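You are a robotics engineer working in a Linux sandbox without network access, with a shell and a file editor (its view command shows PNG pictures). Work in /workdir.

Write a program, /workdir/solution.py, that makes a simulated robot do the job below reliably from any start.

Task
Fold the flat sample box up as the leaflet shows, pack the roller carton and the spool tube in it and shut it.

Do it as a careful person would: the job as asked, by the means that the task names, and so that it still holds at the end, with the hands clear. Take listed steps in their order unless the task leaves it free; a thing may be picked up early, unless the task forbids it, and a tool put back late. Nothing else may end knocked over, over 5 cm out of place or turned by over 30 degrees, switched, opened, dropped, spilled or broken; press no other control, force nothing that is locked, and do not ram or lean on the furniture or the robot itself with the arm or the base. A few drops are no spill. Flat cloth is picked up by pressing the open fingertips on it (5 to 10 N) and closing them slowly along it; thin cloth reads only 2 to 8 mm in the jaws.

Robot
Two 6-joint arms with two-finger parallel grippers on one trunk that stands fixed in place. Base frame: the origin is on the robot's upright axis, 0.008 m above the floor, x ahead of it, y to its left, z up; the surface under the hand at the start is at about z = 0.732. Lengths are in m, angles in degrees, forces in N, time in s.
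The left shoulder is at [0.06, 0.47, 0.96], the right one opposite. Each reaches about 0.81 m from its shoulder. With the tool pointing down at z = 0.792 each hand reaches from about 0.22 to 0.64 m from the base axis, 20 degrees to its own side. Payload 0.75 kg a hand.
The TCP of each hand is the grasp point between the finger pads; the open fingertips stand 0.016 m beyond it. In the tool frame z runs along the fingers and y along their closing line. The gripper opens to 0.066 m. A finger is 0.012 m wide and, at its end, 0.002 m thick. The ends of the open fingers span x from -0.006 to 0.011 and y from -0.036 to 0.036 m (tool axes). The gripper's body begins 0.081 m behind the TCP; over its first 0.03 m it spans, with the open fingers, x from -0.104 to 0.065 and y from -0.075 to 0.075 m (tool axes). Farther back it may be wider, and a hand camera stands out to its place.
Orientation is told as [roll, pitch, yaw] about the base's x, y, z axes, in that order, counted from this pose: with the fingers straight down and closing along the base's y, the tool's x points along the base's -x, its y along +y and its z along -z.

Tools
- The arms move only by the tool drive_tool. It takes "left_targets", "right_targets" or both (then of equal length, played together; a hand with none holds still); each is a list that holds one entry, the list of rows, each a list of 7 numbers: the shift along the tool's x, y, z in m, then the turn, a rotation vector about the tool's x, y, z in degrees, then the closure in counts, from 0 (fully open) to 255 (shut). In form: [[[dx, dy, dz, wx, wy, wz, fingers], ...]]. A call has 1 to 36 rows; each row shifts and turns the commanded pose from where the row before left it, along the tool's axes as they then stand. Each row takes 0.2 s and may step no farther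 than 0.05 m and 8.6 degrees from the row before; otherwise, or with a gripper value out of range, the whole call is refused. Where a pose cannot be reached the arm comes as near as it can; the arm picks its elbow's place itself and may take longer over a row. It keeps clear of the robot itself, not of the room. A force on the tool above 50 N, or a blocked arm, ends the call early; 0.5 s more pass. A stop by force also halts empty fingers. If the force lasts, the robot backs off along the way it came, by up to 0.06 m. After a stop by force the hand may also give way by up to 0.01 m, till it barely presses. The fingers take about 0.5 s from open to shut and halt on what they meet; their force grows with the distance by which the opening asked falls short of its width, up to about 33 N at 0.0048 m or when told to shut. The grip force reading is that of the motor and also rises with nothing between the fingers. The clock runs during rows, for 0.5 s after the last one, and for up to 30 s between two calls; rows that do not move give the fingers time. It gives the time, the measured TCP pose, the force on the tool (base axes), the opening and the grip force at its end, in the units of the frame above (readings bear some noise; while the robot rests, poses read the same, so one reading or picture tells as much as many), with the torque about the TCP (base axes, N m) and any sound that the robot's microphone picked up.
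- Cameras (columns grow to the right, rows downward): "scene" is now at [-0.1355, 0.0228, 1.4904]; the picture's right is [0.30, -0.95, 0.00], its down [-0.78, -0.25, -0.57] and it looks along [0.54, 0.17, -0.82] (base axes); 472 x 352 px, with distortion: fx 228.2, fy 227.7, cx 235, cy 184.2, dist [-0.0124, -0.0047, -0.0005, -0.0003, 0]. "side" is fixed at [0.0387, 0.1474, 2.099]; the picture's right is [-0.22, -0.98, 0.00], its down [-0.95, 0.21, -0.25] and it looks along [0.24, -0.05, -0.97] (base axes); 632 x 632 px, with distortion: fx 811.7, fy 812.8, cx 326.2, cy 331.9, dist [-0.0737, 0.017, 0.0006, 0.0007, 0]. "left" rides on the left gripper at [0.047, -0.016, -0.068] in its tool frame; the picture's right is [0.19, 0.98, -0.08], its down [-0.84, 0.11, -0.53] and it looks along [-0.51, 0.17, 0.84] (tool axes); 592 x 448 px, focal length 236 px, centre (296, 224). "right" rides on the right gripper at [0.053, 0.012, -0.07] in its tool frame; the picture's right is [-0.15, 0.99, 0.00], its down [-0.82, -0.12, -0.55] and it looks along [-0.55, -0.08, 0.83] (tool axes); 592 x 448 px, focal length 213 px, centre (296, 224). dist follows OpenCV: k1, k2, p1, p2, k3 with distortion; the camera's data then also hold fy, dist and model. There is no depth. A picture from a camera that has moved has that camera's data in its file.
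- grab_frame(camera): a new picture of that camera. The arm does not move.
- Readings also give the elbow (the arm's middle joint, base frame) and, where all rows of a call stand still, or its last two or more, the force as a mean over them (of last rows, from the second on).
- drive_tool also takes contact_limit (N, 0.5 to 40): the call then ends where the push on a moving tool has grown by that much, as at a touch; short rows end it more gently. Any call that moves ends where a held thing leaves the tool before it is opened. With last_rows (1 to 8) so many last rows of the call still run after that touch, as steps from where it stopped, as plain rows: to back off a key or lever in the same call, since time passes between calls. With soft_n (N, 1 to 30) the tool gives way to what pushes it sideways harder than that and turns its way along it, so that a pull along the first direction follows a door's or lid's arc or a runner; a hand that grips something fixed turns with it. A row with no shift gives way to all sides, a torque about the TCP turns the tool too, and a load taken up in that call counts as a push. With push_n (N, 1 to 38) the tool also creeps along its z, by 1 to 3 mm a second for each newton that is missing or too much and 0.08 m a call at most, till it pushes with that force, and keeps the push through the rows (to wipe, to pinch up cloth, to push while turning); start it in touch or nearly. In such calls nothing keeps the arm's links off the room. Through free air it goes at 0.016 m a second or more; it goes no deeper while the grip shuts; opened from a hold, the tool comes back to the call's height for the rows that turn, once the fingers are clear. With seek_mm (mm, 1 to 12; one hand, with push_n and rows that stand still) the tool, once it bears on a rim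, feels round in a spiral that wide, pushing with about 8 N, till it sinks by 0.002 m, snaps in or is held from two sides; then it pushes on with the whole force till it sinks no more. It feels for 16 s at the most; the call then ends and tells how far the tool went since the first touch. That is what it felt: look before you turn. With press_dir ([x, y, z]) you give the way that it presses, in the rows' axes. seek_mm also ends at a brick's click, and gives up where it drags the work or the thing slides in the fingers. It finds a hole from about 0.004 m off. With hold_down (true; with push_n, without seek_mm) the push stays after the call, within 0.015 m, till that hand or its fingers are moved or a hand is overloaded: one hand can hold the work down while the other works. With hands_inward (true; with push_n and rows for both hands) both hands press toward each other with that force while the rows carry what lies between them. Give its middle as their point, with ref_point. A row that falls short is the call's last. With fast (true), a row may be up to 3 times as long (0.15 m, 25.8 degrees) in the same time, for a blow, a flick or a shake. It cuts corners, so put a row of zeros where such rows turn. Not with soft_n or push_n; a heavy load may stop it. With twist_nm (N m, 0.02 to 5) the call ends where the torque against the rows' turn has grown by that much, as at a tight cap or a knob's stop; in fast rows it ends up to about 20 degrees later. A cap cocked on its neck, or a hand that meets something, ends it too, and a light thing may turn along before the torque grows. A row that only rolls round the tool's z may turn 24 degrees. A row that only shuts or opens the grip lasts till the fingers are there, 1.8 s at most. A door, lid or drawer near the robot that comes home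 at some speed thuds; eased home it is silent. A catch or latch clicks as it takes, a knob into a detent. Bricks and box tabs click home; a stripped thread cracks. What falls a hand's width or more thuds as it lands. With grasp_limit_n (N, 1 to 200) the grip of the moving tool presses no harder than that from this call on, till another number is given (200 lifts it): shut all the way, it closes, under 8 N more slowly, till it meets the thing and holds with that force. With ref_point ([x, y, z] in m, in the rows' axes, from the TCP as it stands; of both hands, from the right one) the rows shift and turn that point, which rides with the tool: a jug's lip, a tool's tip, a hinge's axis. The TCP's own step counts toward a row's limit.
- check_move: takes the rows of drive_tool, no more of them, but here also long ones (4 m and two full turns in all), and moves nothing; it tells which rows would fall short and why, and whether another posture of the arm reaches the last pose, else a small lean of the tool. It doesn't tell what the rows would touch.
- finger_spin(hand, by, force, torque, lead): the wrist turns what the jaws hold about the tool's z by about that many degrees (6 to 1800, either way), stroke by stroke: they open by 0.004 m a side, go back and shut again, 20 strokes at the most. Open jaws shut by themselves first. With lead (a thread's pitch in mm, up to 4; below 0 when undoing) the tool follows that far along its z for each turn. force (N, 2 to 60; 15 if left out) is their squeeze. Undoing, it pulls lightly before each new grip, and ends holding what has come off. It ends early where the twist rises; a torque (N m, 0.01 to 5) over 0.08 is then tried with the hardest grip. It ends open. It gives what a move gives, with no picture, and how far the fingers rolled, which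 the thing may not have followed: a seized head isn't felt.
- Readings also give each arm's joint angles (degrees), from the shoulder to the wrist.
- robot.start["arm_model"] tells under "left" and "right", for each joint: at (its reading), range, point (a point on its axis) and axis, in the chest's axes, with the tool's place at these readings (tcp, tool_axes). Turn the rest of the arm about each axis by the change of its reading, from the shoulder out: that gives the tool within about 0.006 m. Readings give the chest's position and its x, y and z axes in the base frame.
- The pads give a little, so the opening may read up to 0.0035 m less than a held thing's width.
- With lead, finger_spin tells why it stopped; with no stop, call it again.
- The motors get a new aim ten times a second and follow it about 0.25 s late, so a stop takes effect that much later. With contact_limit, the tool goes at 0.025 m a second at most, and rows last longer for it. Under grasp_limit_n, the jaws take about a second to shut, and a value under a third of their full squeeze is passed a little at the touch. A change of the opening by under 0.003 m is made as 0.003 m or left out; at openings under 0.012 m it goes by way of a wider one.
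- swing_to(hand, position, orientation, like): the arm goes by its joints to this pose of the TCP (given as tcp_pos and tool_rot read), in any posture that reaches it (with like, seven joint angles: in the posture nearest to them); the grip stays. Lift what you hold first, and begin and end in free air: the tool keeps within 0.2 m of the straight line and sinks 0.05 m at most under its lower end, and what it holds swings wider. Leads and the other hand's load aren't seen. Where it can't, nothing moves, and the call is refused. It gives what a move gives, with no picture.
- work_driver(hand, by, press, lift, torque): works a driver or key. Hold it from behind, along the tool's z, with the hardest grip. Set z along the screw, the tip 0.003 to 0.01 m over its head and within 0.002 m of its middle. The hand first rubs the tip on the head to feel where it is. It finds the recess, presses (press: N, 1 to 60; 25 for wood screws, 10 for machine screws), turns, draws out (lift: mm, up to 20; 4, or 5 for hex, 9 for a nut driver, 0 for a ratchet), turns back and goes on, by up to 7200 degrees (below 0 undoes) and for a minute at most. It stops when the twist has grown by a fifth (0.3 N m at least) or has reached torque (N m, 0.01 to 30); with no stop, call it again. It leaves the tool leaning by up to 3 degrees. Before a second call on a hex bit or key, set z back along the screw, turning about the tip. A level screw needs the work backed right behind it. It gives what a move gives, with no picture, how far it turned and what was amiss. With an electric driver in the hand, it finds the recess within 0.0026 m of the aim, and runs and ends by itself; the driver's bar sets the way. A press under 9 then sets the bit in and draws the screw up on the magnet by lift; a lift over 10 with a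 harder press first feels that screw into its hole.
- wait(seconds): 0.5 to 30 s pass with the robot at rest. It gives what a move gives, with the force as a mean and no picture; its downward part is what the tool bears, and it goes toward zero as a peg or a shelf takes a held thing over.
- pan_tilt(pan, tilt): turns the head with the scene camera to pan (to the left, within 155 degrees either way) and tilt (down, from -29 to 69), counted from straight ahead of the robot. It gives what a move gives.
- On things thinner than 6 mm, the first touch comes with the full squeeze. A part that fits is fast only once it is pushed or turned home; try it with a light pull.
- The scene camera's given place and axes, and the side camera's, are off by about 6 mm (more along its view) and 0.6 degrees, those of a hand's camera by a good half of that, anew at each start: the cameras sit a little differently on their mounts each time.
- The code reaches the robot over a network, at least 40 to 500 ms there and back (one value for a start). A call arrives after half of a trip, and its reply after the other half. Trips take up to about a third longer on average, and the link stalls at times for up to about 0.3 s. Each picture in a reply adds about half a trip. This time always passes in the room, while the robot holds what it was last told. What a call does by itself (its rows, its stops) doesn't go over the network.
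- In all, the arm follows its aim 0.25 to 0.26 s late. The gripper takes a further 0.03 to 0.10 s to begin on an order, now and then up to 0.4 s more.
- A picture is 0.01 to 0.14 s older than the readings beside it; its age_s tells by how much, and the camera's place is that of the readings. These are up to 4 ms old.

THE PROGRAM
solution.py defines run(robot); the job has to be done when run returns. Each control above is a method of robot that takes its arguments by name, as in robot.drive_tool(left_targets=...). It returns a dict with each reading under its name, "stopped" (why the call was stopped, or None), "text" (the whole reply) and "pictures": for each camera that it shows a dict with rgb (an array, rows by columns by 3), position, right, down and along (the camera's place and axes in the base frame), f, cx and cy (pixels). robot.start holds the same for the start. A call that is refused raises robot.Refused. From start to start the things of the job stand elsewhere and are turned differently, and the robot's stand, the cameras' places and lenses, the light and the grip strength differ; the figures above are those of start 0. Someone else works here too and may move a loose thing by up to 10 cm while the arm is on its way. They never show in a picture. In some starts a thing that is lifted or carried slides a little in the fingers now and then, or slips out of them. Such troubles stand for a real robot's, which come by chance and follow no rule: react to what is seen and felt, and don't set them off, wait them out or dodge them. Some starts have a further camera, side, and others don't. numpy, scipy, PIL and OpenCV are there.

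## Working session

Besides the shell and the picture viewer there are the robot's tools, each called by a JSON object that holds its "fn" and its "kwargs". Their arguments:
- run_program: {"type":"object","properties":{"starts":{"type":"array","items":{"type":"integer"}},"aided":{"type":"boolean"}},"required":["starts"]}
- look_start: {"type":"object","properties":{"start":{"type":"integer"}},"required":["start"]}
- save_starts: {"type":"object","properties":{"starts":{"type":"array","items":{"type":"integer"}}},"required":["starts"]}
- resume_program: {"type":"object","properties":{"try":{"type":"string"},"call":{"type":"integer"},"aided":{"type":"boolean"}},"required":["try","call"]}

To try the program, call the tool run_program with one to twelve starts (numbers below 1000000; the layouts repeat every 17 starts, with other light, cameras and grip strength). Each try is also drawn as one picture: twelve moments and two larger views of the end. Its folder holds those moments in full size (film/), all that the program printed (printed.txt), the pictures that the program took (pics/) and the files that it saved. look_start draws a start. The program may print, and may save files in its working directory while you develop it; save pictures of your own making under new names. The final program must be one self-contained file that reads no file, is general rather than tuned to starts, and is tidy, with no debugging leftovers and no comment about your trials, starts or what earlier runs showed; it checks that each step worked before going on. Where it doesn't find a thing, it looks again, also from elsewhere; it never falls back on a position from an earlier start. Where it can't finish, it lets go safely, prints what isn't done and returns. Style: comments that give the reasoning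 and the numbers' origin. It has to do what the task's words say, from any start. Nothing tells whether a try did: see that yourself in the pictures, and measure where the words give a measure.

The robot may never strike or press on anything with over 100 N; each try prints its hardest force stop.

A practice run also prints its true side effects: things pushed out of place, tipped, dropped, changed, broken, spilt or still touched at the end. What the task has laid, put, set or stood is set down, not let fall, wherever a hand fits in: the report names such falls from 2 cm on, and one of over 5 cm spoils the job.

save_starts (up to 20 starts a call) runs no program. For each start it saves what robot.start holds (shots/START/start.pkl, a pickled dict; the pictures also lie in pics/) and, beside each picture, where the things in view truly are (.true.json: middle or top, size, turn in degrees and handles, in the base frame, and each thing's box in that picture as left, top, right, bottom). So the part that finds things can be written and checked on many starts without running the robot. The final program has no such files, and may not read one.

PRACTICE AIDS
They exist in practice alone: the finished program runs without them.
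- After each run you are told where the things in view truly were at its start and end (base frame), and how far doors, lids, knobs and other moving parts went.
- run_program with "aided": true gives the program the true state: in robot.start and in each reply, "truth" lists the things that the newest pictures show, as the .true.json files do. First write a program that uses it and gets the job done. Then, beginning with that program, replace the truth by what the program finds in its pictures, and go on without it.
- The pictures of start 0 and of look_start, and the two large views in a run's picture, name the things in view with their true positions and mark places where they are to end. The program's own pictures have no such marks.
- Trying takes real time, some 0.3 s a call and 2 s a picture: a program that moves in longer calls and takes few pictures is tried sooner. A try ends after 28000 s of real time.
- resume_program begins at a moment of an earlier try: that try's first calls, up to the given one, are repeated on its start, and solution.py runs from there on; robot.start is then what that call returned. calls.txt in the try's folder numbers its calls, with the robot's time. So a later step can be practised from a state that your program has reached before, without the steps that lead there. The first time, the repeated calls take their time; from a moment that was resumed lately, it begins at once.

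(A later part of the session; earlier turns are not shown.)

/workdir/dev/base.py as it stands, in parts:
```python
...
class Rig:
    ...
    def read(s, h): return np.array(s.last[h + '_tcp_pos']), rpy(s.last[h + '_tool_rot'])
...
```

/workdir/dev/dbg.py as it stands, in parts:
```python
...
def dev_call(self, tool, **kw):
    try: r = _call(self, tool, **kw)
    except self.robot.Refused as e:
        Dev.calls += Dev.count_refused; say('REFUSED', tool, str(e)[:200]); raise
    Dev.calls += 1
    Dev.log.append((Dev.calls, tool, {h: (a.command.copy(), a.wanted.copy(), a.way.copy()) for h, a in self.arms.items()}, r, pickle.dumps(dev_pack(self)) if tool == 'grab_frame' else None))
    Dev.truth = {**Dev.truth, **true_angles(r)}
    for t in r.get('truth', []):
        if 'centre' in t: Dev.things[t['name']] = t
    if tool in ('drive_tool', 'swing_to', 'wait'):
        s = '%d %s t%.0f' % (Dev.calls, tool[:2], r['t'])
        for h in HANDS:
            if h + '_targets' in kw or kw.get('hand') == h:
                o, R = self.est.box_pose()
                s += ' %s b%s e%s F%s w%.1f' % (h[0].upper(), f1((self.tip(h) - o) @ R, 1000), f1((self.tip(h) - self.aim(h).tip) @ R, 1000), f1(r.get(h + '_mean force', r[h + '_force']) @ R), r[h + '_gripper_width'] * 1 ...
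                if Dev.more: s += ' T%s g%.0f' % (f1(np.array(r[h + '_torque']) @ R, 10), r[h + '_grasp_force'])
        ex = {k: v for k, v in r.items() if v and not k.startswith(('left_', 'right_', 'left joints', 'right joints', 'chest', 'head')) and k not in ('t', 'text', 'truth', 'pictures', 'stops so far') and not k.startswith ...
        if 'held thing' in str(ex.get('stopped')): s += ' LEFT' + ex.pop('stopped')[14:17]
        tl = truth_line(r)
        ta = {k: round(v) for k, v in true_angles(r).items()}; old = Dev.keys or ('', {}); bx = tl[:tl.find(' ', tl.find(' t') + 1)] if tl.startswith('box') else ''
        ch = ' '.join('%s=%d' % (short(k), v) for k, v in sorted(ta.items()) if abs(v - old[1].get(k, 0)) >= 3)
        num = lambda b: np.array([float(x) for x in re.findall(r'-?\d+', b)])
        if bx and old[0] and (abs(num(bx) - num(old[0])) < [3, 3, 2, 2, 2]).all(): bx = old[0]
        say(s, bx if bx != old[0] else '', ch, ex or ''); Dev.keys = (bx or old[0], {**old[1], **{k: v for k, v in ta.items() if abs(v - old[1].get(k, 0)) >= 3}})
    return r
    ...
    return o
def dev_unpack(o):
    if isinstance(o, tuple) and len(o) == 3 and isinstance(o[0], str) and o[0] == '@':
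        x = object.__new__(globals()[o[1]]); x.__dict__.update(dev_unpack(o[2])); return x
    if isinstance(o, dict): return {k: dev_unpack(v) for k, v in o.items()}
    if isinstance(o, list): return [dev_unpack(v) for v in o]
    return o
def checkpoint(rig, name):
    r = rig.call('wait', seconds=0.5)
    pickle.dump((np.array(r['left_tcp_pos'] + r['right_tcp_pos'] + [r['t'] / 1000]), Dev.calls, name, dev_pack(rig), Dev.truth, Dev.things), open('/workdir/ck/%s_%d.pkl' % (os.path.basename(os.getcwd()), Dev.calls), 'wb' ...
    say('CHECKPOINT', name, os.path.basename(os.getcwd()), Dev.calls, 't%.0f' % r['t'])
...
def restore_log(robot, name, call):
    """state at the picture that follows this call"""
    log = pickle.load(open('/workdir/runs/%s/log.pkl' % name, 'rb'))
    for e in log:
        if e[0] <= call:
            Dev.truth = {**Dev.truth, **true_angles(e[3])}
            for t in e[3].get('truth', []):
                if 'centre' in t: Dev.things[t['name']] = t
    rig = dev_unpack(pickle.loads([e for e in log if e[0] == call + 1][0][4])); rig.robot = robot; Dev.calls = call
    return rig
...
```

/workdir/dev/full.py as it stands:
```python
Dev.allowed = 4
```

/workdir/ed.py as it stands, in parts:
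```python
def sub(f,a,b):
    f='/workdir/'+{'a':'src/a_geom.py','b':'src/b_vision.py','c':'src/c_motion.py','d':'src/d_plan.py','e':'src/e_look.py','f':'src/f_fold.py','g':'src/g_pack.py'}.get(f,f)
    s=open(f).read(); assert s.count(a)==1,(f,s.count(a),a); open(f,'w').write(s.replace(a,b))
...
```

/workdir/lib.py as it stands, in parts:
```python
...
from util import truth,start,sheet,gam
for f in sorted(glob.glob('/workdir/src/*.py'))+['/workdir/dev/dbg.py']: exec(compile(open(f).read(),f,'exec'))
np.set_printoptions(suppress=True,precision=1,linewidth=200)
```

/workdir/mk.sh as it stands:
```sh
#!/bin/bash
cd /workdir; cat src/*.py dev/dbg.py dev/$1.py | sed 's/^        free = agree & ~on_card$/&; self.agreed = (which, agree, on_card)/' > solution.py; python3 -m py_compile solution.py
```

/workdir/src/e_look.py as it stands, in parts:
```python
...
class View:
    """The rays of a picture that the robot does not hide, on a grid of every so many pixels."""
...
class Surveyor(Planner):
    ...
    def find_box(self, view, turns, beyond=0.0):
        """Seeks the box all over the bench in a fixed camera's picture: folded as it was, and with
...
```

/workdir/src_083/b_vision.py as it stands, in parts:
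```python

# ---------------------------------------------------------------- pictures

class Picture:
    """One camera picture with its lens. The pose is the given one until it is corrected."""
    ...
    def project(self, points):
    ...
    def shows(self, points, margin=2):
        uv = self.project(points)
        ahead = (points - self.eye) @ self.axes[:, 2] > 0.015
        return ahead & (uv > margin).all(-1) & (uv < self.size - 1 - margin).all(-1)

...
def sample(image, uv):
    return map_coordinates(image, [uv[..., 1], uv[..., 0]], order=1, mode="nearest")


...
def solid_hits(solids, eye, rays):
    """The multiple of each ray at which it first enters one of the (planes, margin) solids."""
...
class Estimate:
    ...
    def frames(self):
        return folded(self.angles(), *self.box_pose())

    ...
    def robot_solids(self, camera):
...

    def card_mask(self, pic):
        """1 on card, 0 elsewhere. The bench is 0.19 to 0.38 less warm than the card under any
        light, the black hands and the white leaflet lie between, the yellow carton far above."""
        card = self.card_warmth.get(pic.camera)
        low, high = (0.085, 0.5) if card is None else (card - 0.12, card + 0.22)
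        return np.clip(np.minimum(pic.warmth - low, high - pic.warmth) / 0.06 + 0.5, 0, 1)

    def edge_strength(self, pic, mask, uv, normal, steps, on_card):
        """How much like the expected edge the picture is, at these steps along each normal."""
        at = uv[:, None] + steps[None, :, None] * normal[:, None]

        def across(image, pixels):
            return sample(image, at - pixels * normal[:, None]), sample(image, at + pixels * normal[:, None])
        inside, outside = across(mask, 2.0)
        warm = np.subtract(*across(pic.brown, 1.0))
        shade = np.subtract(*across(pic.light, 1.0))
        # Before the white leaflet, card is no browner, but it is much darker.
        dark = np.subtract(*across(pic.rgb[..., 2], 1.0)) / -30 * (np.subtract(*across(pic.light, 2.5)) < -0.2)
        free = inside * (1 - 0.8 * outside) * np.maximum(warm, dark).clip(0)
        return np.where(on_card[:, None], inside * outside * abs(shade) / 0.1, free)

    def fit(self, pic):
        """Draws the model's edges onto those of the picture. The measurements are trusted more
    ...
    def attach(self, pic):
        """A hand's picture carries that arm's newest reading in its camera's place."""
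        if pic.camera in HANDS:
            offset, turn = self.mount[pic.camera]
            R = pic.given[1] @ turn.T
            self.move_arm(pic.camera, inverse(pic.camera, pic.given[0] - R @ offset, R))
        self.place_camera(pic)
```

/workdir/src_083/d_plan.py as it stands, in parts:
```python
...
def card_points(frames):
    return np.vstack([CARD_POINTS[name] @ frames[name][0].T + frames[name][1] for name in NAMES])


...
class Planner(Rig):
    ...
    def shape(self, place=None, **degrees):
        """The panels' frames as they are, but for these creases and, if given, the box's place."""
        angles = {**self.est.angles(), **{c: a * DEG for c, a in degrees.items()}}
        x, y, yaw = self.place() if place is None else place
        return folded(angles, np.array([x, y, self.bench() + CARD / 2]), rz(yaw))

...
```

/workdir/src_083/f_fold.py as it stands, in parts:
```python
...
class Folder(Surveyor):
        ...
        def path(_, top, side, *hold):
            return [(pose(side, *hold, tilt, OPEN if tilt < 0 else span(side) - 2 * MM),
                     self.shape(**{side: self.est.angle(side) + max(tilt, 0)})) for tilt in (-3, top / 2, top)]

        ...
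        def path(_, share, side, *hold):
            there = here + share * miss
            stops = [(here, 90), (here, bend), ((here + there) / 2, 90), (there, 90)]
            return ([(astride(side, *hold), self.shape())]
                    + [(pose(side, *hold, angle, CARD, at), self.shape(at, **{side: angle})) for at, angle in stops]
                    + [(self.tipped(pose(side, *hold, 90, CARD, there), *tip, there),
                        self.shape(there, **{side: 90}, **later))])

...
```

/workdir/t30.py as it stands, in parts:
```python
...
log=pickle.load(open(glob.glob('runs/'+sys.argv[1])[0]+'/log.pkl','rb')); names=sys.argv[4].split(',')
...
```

```bash
cd /workdir && sed -n 40,66p src/d_plan.py; cat util.py | head -40; ls shots | tr '\n' ' '; ls shots/3 shots/3/pics
```

```text
def from_upright(planes, points):
    """The same for points on the bench that the solid stands on: its underside is no way out."""
    return from_solid(planes[planes[:, 2] > -0.9], points)


def card_samples():
    x, y = np.mgrid[-130:131:13, -295:176:13].reshape(2, -1) * MM
    panel = np.r_[panel_at(x, y), EDGE_PANEL[::3]]
    points = np.r_[np.c_[x, y, 0 * x], EDGE_POINT[::3]]
    return {name: points[panel == i] for i, name in enumerate(NAMES)}


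CARD_POINTS = card_samples()
CARD_PANEL = np.repeat(range(len(NAMES)), [len(CARD_POINTS[name]) for name in NAMES])


def card_points(frames):
    return np.vstack([CARD_POINTS[name] @ frames[name][0].T + frames[name][1] for name in NAMES])


# Out of the other hand's way and of the head camera's view of the bench.
PARKED = {"left": Pose([0.28, 0.46, 0.98], DOWN, OPEN), "right": Pose([0.2, -0.3, 0.98], rz(30 * DEG) @ DOWN, OPEN)}


class Planner(Rig):
    """Chooses among ways of doing a step the one with the most room all round."""

import pickle,json,glob,sys
import numpy as np, cv2
def truth(i):
    th={}
    for f in glob.glob(f'shots/{i}/pics/*.true.json'):
        for t in json.load(open(f))['things']:
            t.pop('box',None); th[t['name']]=t
    return th
def start(i): return pickle.load(open(f'shots/{i}/start.pkl','rb'))
def project(p,P):
    P=np.asarray(P,float); d=P-np.asarray(p['position'])
    z=d@np.asarray(p['along']); x=d@np.asarray(p['right'])/z; y=d@np.asarray(p['down'])/z
    if 'dist' in p:
        k1,k2,p1,p2,k3=p['dist']; r2=x*x+y*y; k=1+k1*r2+k2*r2*r2+k3*r2**3
        x,y=x*k+2*p1*x*y+p2*(r2+2*x*x), y*k+p1*(r2+2*y*y)+2*p2*x*y
    return np.stack([p['f']*x+p['cx'],p.get('fy',p['f'])*y+p['cy']],-1)
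def sheet(ims,path,cols=3,w=592):
    out=[]
    for im in ims:
        h=int(w*448/592); s=min(w/im.shape[1],h/im.shape[0]); r=cv2.resize(im,None,fx=s,fy=s,interpolation=cv2.INTER_AREA if s<1 else cv2.INTER_CUBIC)
        c=np.zeros((h,w,3),np.uint8); c[:min(h,r.shape[0]),:min(w,r.shape[1])]=r[:h,:w]; out.append(c)
    while len(out)%cols: out.append(np.zeros_like(out[0]))
    cv2.imwrite(path,np.vstack([np.hstack(out[i:i+cols]) for i in range(0,len(out),cols)]))
def gam(im,g=0.6): return (255*(im/255.)**g).astype(np.uint8)
0 1 10 1002 1003 105 107 11 12 123456 13 14 15 16 17 19 2 22 28 3 4 45 5 50011 5011 6 7 77777 8 9 shots/3:
pics
start.pkl

shots/3/pics:
000_left.json
000_left.png
000_left.true.json
000_right.json
000_right.png
000_right.true.json
000_scene.json
000_scene.png
000_scene.true.json
000_side.json
000_side.png
000_side.true.json
```

{"fn": "save_starts", "kwargs": {"starts": [1001,1002,1003,1004,1005,1006,1007,1008,1009,1010,1011,1012,1013,1014,1015,1016,1017,1018,1019,606137]}}

```text
shots/1001: start.pkl, pics/000_scene.true.json, pics/000_right.true.json, pics/000_left.true.json, pics/000_side.true.json
shots/1002: start.pkl, pics/000_scene.true.json, pics/000_right.true.json, pics/000_left.true.json, pics/000_side.true.json
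shots/1003: start.pkl, pics/000_scene.true.json, pics/000_right.true.json, pics/000_left.true.json, pics/000_side.true.json
shots/1004: start.pkl, pics/000_scene.true.json, pics/000_right.true.json, pics/000_left.true.json, pics/000_side.true.json
shots/1005: start.pkl, pics/000_scene.true.json, pics/000_right.true.json, pics/000_left.true.json, pics/000_side.true.json
shots/1006: start.pkl, pics/000_scene.true.json, pics/000_right.true.json, pics/000_left.true.json, pics/000_side.true.json
shots/1007: start.pkl, pics/000_scene.true.json, pics/000_right.true.json, pics/000_left.true.json, pics/000_side.true.json
shots/1008: start.pkl, pics/000_scene.true.json, pics/000_right.true.json, pics/000_left.true.json, pics/000_side.true.json
shots/1009: start.pkl, pics/000_scene.true.json, pics/000_right.true.json, pics/000_left.true.json, pics/000_side.true.json
shots/1010: start.pkl, pics/000_scene.true.json, pics/000_right.true.json, pics/000_left.true.json, pics/000_side.true.json
shots/1011: start.pkl, pics/000_scene.true.json, pics/000_right.true.json, pics/000_left.true.json, pics/000_side.true.json
shots/1012: start.pkl, pics/000_scene.true.json, pics/000_right.true.json, pics/000_left.true.json, pics/000_side.true.json
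shots/1013: start.pkl, pics/000_scene.true.json, pics/000_right.true.json, pics/000_left.true.json, pics/000_side.true.json
shots/1014: start.pkl, pics/000_scene.true.json, pics/000_right.true.json, pics/000_left.true.json, pics/000_side.true.json
shots/1015: start.pkl, pics/000_scene.true.json, pics/000_right.true.json, pics/000_left.true.json, pics/000_side.true.json
shots/1016: start.pkl, pics/000_scene.true.json, pics/000_right.true.json, pics/000_left.true.json, pics/000_side.true.json
shots/1017: start.pkl, pics/000_scene.true.json, pics/000_right.true.json, pics/000_left.true.json, pics/000_side.true.json
shots/1018: start.pkl, pics/000_scene.true.json, pics/000_right.true.json, pics/000_left.true.json, pics/000_side.true.json
shots/1019: start.pkl, pics/000_scene.true.json, pics/000_right.true.json, pics/000_left.true.json, pics/000_side.true.json
shots/606137: start.pkl, pics/000_scene.true.json, pics/000_right.true.json, pics/000_left.true.json, pics/000_side.true.json
```

```bash
cd /workdir && cat > cast.py <<'Q'
import glob,cv2,numpy as np,os,sys
rows=[]
seen=set()
for d in glob.glob('shots/*')+sorted(glob.glob('runs/0[6-9]*')):
    n=int(d.split('start')[-1].split('/')[-1])
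    if n in seen or not os.path.exists(d+'/pics/000_left.png'): continue
    seen.add(n)
    for cam in ('scene','left','right'):
        f=d+'/pics/000_%s.png'%cam
        if not os.path.exists(f): continue
        im=cv2.imread(f)[...,::-1].astype(float)
        s=im.sum(-1)
        part=im[im.shape[0]*2//3:].reshape(-1,3); ps=part.sum(1)
        dark=part[(ps<np.percentile(ps,45))&(ps>30)].mean(0)
        rows.append((n,cam,np.log(dark[0]/dark[2]),np.log(dark[1]**2/dark[0]/dark[2])/2,np.median(s)/3,(im.max(-1)>=254).mean()))
print(len(seen))
for cam in ('scene','left','right'):
    r=[x for x in rows if x[1]==cam]
    for k,name in ((2,'r/b'),(3,'green'),(4,'light'),(5,'clip')):
        r.sort(key=lambda x:x[k]); print(cam,name,'sd %.2f'%np.std([x[k] for x in r]),' '.join('%d:%.2f'%(x[0],x[k]) for x in r[:4]),'...',' '.join('%d:%.2f'%(x[0],x[k]) for x in r[-4:]))
Q
python3 cast.py; diff -r src src_083 && echo src unchanged
```

```text
83
scene r/b sd 0.09 11:-0.17 1010:-0.11 424550:-0.09 6:-0.08 ... 1013:0.22 275048:0.25 17:0.25 22:0.27
scene green sd 0.04 606137:-0.09 1018:-0.08 1006:-0.08 399775:-0.07 ... 2:0.07 277807:0.08 7:0.08 45:0.09
scene light sd 8.72 97:47.00 15:53.67 1007:55.33 519104:56.33 ... 824658:88.33 109:89.33 2:89.33 1004:95.33
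scene clip sd 0.01 97:0.00 15:0.00 1007:0.00 519104:0.00 ... 1005:0.02 17:0.02 109:0.04 95:0.05
left r/b sd 0.11 105:-0.15 424550:-0.13 1009:-0.10 32648:-0.10 ... 519104:0.29 14958:0.29 14:0.39 22:0.42
left green sd 0.04 606137:-0.09 109:-0.06 1008:-0.06 17:-0.05 ... 399775:0.10 96:0.10 1004:0.10 22:0.15
left light sd 11.05 1012:52.00 12:56.33 95:57.00 1007:61.00 ... 1019:100.33 2:102.67 522936:105.67 1013:106.00
left clip sd 0.01 1012:0.00 12:0.00 95:0.00 1007:0.00 ... 1019:0.02 102:0.02 522936:0.05 1013:0.08
right r/b sd 0.12 606137:-0.53 13:-0.15 1012:-0.11 12:-0.10 ... 0:0.27 522936:0.29 45:0.30 1011:0.31
right green sd 0.04 5011:-0.07 1013:-0.06 104:-0.06 9:-0.04 ... 14958:0.08 275048:0.09 8:0.11 5:0.12
right light sd 16.24 1003:59.67 1007:60.67 12:62.00 95:62.33 ... 11:118.00 1008:125.00 17:125.67 824658:149.67
right clip sd 0.03 1003:0.00 12:0.00 639768:0.00 1010:0.00 ... 519104:0.07 105:0.09 17:0.13 824658:0.14
src unchanged
```

```bash
cd /workdir && python3 - <<'Q'
p='src/b_vision.py'; s=open(p).read()
old=s[s.index('    def card_mask(self, pic):'):s.index('    def edge_strength(')]
new='''    def likely_warmth(self, pic):
        """Each camera has a colour cast of its own. Until a fit has told the card's colour, that is
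        taken from where the card should be: above the median, as some bench may lie there too."""
        points = card_points(self.frames())
        points = points[pic.shows(points) & (solid_hits(self.robot_solids(pic.camera), pic.eye, points - pic.eye) > 1)]
        return np.percentile(sample(pic.warmth, pic.project(points)) if len(points) else pic.warmth, 60)

    def card_mask(self, pic):
        """1 on card, 0 elsewhere. The bench is 0.19 to 0.38 less warm than the card under any
        light, the black hands and the white leaflet lie between, the yellow carton far above."""
        card = self.card_warmth[pic.camera] if pic.camera in self.card_warmth else self.likely_warmth(pic)
        return np.clip(np.minimum(pic.warmth - card + 0.12, card + 0.22 - pic.warmth) / 0.06 + 0.5, 0, 1)

'''
open(p,'w').write(s.replace(old,new))
Q
cat > t49.py <<'Q'
import sys,glob,pickle,re
src=''.join(open(f).read() for f in sorted(glob.glob('/workdir/src/*.py')))
exec(src)
d=open('dev/dbg.py').read(); exec(d[d.index('def dev_unpack'):d.index('def checkpoint')])
out={c:[] for c in ('scene','left','right')}
for r in sorted(glob.glob('runs/082_*')+glob.glob('runs/077_*')+glob.glob('runs/075_*')):
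    log=pickle.load(open(r+'/log.pkl','rb')); seen={}
    last=dev_unpack(pickle.loads([e for e in log if e[4]][-1][4])).est.card_warmth
    for e in log:
        if e[1]=='grab_frame':
            for cam,data in e[3]['pictures'].items():
                if cam in seen or cam not in out: continue
                rig=dev_unpack(pickle.loads(e[4])); pic=Picture(cam,data); rig.est.attach(pic)
                if cam=='scene': rig.find_box(View(pic,rig.est),range(-180,180,6))
                seen[cam]=rig.est.likely_warmth(pic)
                ag=rig.est.fit(pic)[0]
                out[cam].append((seen[cam],last.get(cam,np.nan),rig.est.card_warmth.get(cam,np.nan),ag))
        if len(seen)==3: break
for c,v in out.items():
    v=np.array(v); print(c,'learned %.2f..%.2f'%(np.nanmin(v[:,1]),np.nanmax(v[:,1])),'guess-learned',np.percentile(v[:,0]-v[:,1],[0,10,50,90,100]).round(3),'new-old',np.nanpercentile(v[:,2]-v[:,1],[0,50,100]).round(3),np.isnan(v[:,2]).sum(),'agree',np.percentile(v[:,3],[0,10,50]).round(2))
Q
time python3 t49.py
```

```text
Traceback (most recent call last):
  File "/workdir/t49.py", line 7, in <module>
    log=pickle.load(open(r+'/log.pkl','rb')); seen={}
                    ~~~~^^^^^^^^^^^^^^^^^^^
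FileNotFoundError: [Errno 2] No such file or directory: 'runs/075_start72/log.pkl'

real	0m0.444s
user	0m0.547s
sys	0m0.040s
```

```bash
cd /workdir && ls runs/*/log.pkl | awk -F'[/_]' '{print $2}' | uniq -c | tr '\n' ' '; sed -i "s#^for r in sorted(glob.glob('runs/082_\*').*#for r in sorted(f[:-8] for f in glob.glob('runs/0[78]*/log.pkl')):#" t49.py; sed -i "s#^    last=dev_unpack#    if log[0][0]!=1: continue\n    last=dev_unpack#" t49.py; time python3 t49.py
```

```text
      1 002       1 005       1 006       1 007       1 008       1 009       1 010       1 011       1 012       1 013       1 014       1 015       1 016       1 017       1 018       1 019       1 020       1 021       1 022       1 023       1 024       1 025       1 026       1 027       1 028       1 029       1 030       1 031       1 036       1 037       1 038       1 039       1 040       1 041       1 046       1 047       1 048       1 051       1 052       1 053       1 054       1 055       1 056       1 062       1 063       1 064       1 065       1 068       1 069       1 070       1 073       1 076       1 079       1 080       1 081      12 082 scene learned 0.20..0.30 guess-learned [-0.    -0.     0.002  0.004  0.005] new-old [-0.     0.     0.003] 0 agree [0.88 0.88 0.91]
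left learned 0.18..0.28 guess-learned [-0.001 -0.     0.001  0.003  0.004] new-old [-0.  0.  0.] 0 agree [0.87 0.88 0.93]
right learned 0.18..0.30 guess-learned [-0.299 -0.002  0.002  0.003  0.006] new-old [-0.004  0.     0.   ] 1 agree [0.03 0.83 0.9 ]
real	0m29.953s
user	0m36.770s
sys	0m1.565s
```

```bash
cd /workdir && python3 - <<'Q'
s=open('t49.py').read()
s=s.replace("                out[cam].append(","                if ag<0.5: print(r,e[0],cam,seen[cam]); cv2.imwrite('v/x.png',data['rgb'][::-1,::-1,::-1]); P=card_points(rig.est.frames()); print((pic.shows(P)&(solid_hits(rig.est.robot_solids(cam),pic.eye,P-pic.eye)>1)).sum())\n                out[cam].append(")
open('t50.py','w').write(s)
Q
python3 t50.py
```

```text
runs/082_start104 20 right -0.02305058
53
scene learned 0.20..0.30 guess-learned [-0.    -0.     0.002  0.004  0.005] new-old [-0.     0.     0.003] 0 agree [0.88 0.88 0.91]
left learned 0.18..0.28 guess-learned [-0.001 -0.     0.001  0.003  0.004] new-old [-0.  0.  0.] 0 agree [0.87 0.88 0.93]
right learned 0.18..0.30 guess-learned [-0.299 -0.002  0.002  0.003  0.006] new-old [-0.004  0.     0.   ] 1 agree [0.03 0.83 0.9 ]
```

View /workdir/v/x.png

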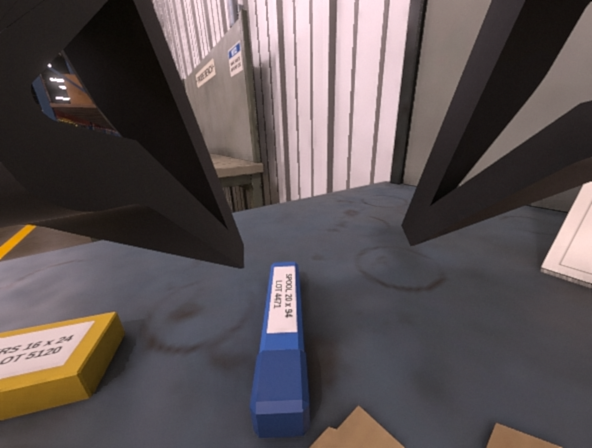

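```bash
cd /workdir && cat dev/full.py > dev/cast.py && cat >> dev/cast.py <<'Q'

_n = int(os.path.basename(os.getcwd()).split('start')[-1]) if 'start' in os.getcwd() else 0
_blue, _warm = np.array([0.8, 1.03, 1.2]), np.array([1.2, 0.97, 0.8])
_casts = {} if not 1000 < _n < 1020 else [dict(scene=_blue), dict(left=_blue, right=_blue), dict(scene=_warm), dict(left=_warm, right=_warm)][_n % 4]
_init = Picture.__init__
def cast_init(self, camera, data):
    _init(self, camera, {**data, 'rgb': np.clip(data['rgb'] * _casts.get(camera, 1), 0, 255).astype(np.uint8)})
Picture.__init__ = cast_init
Q
./mk.sh cast
```

```text
(no output)
```

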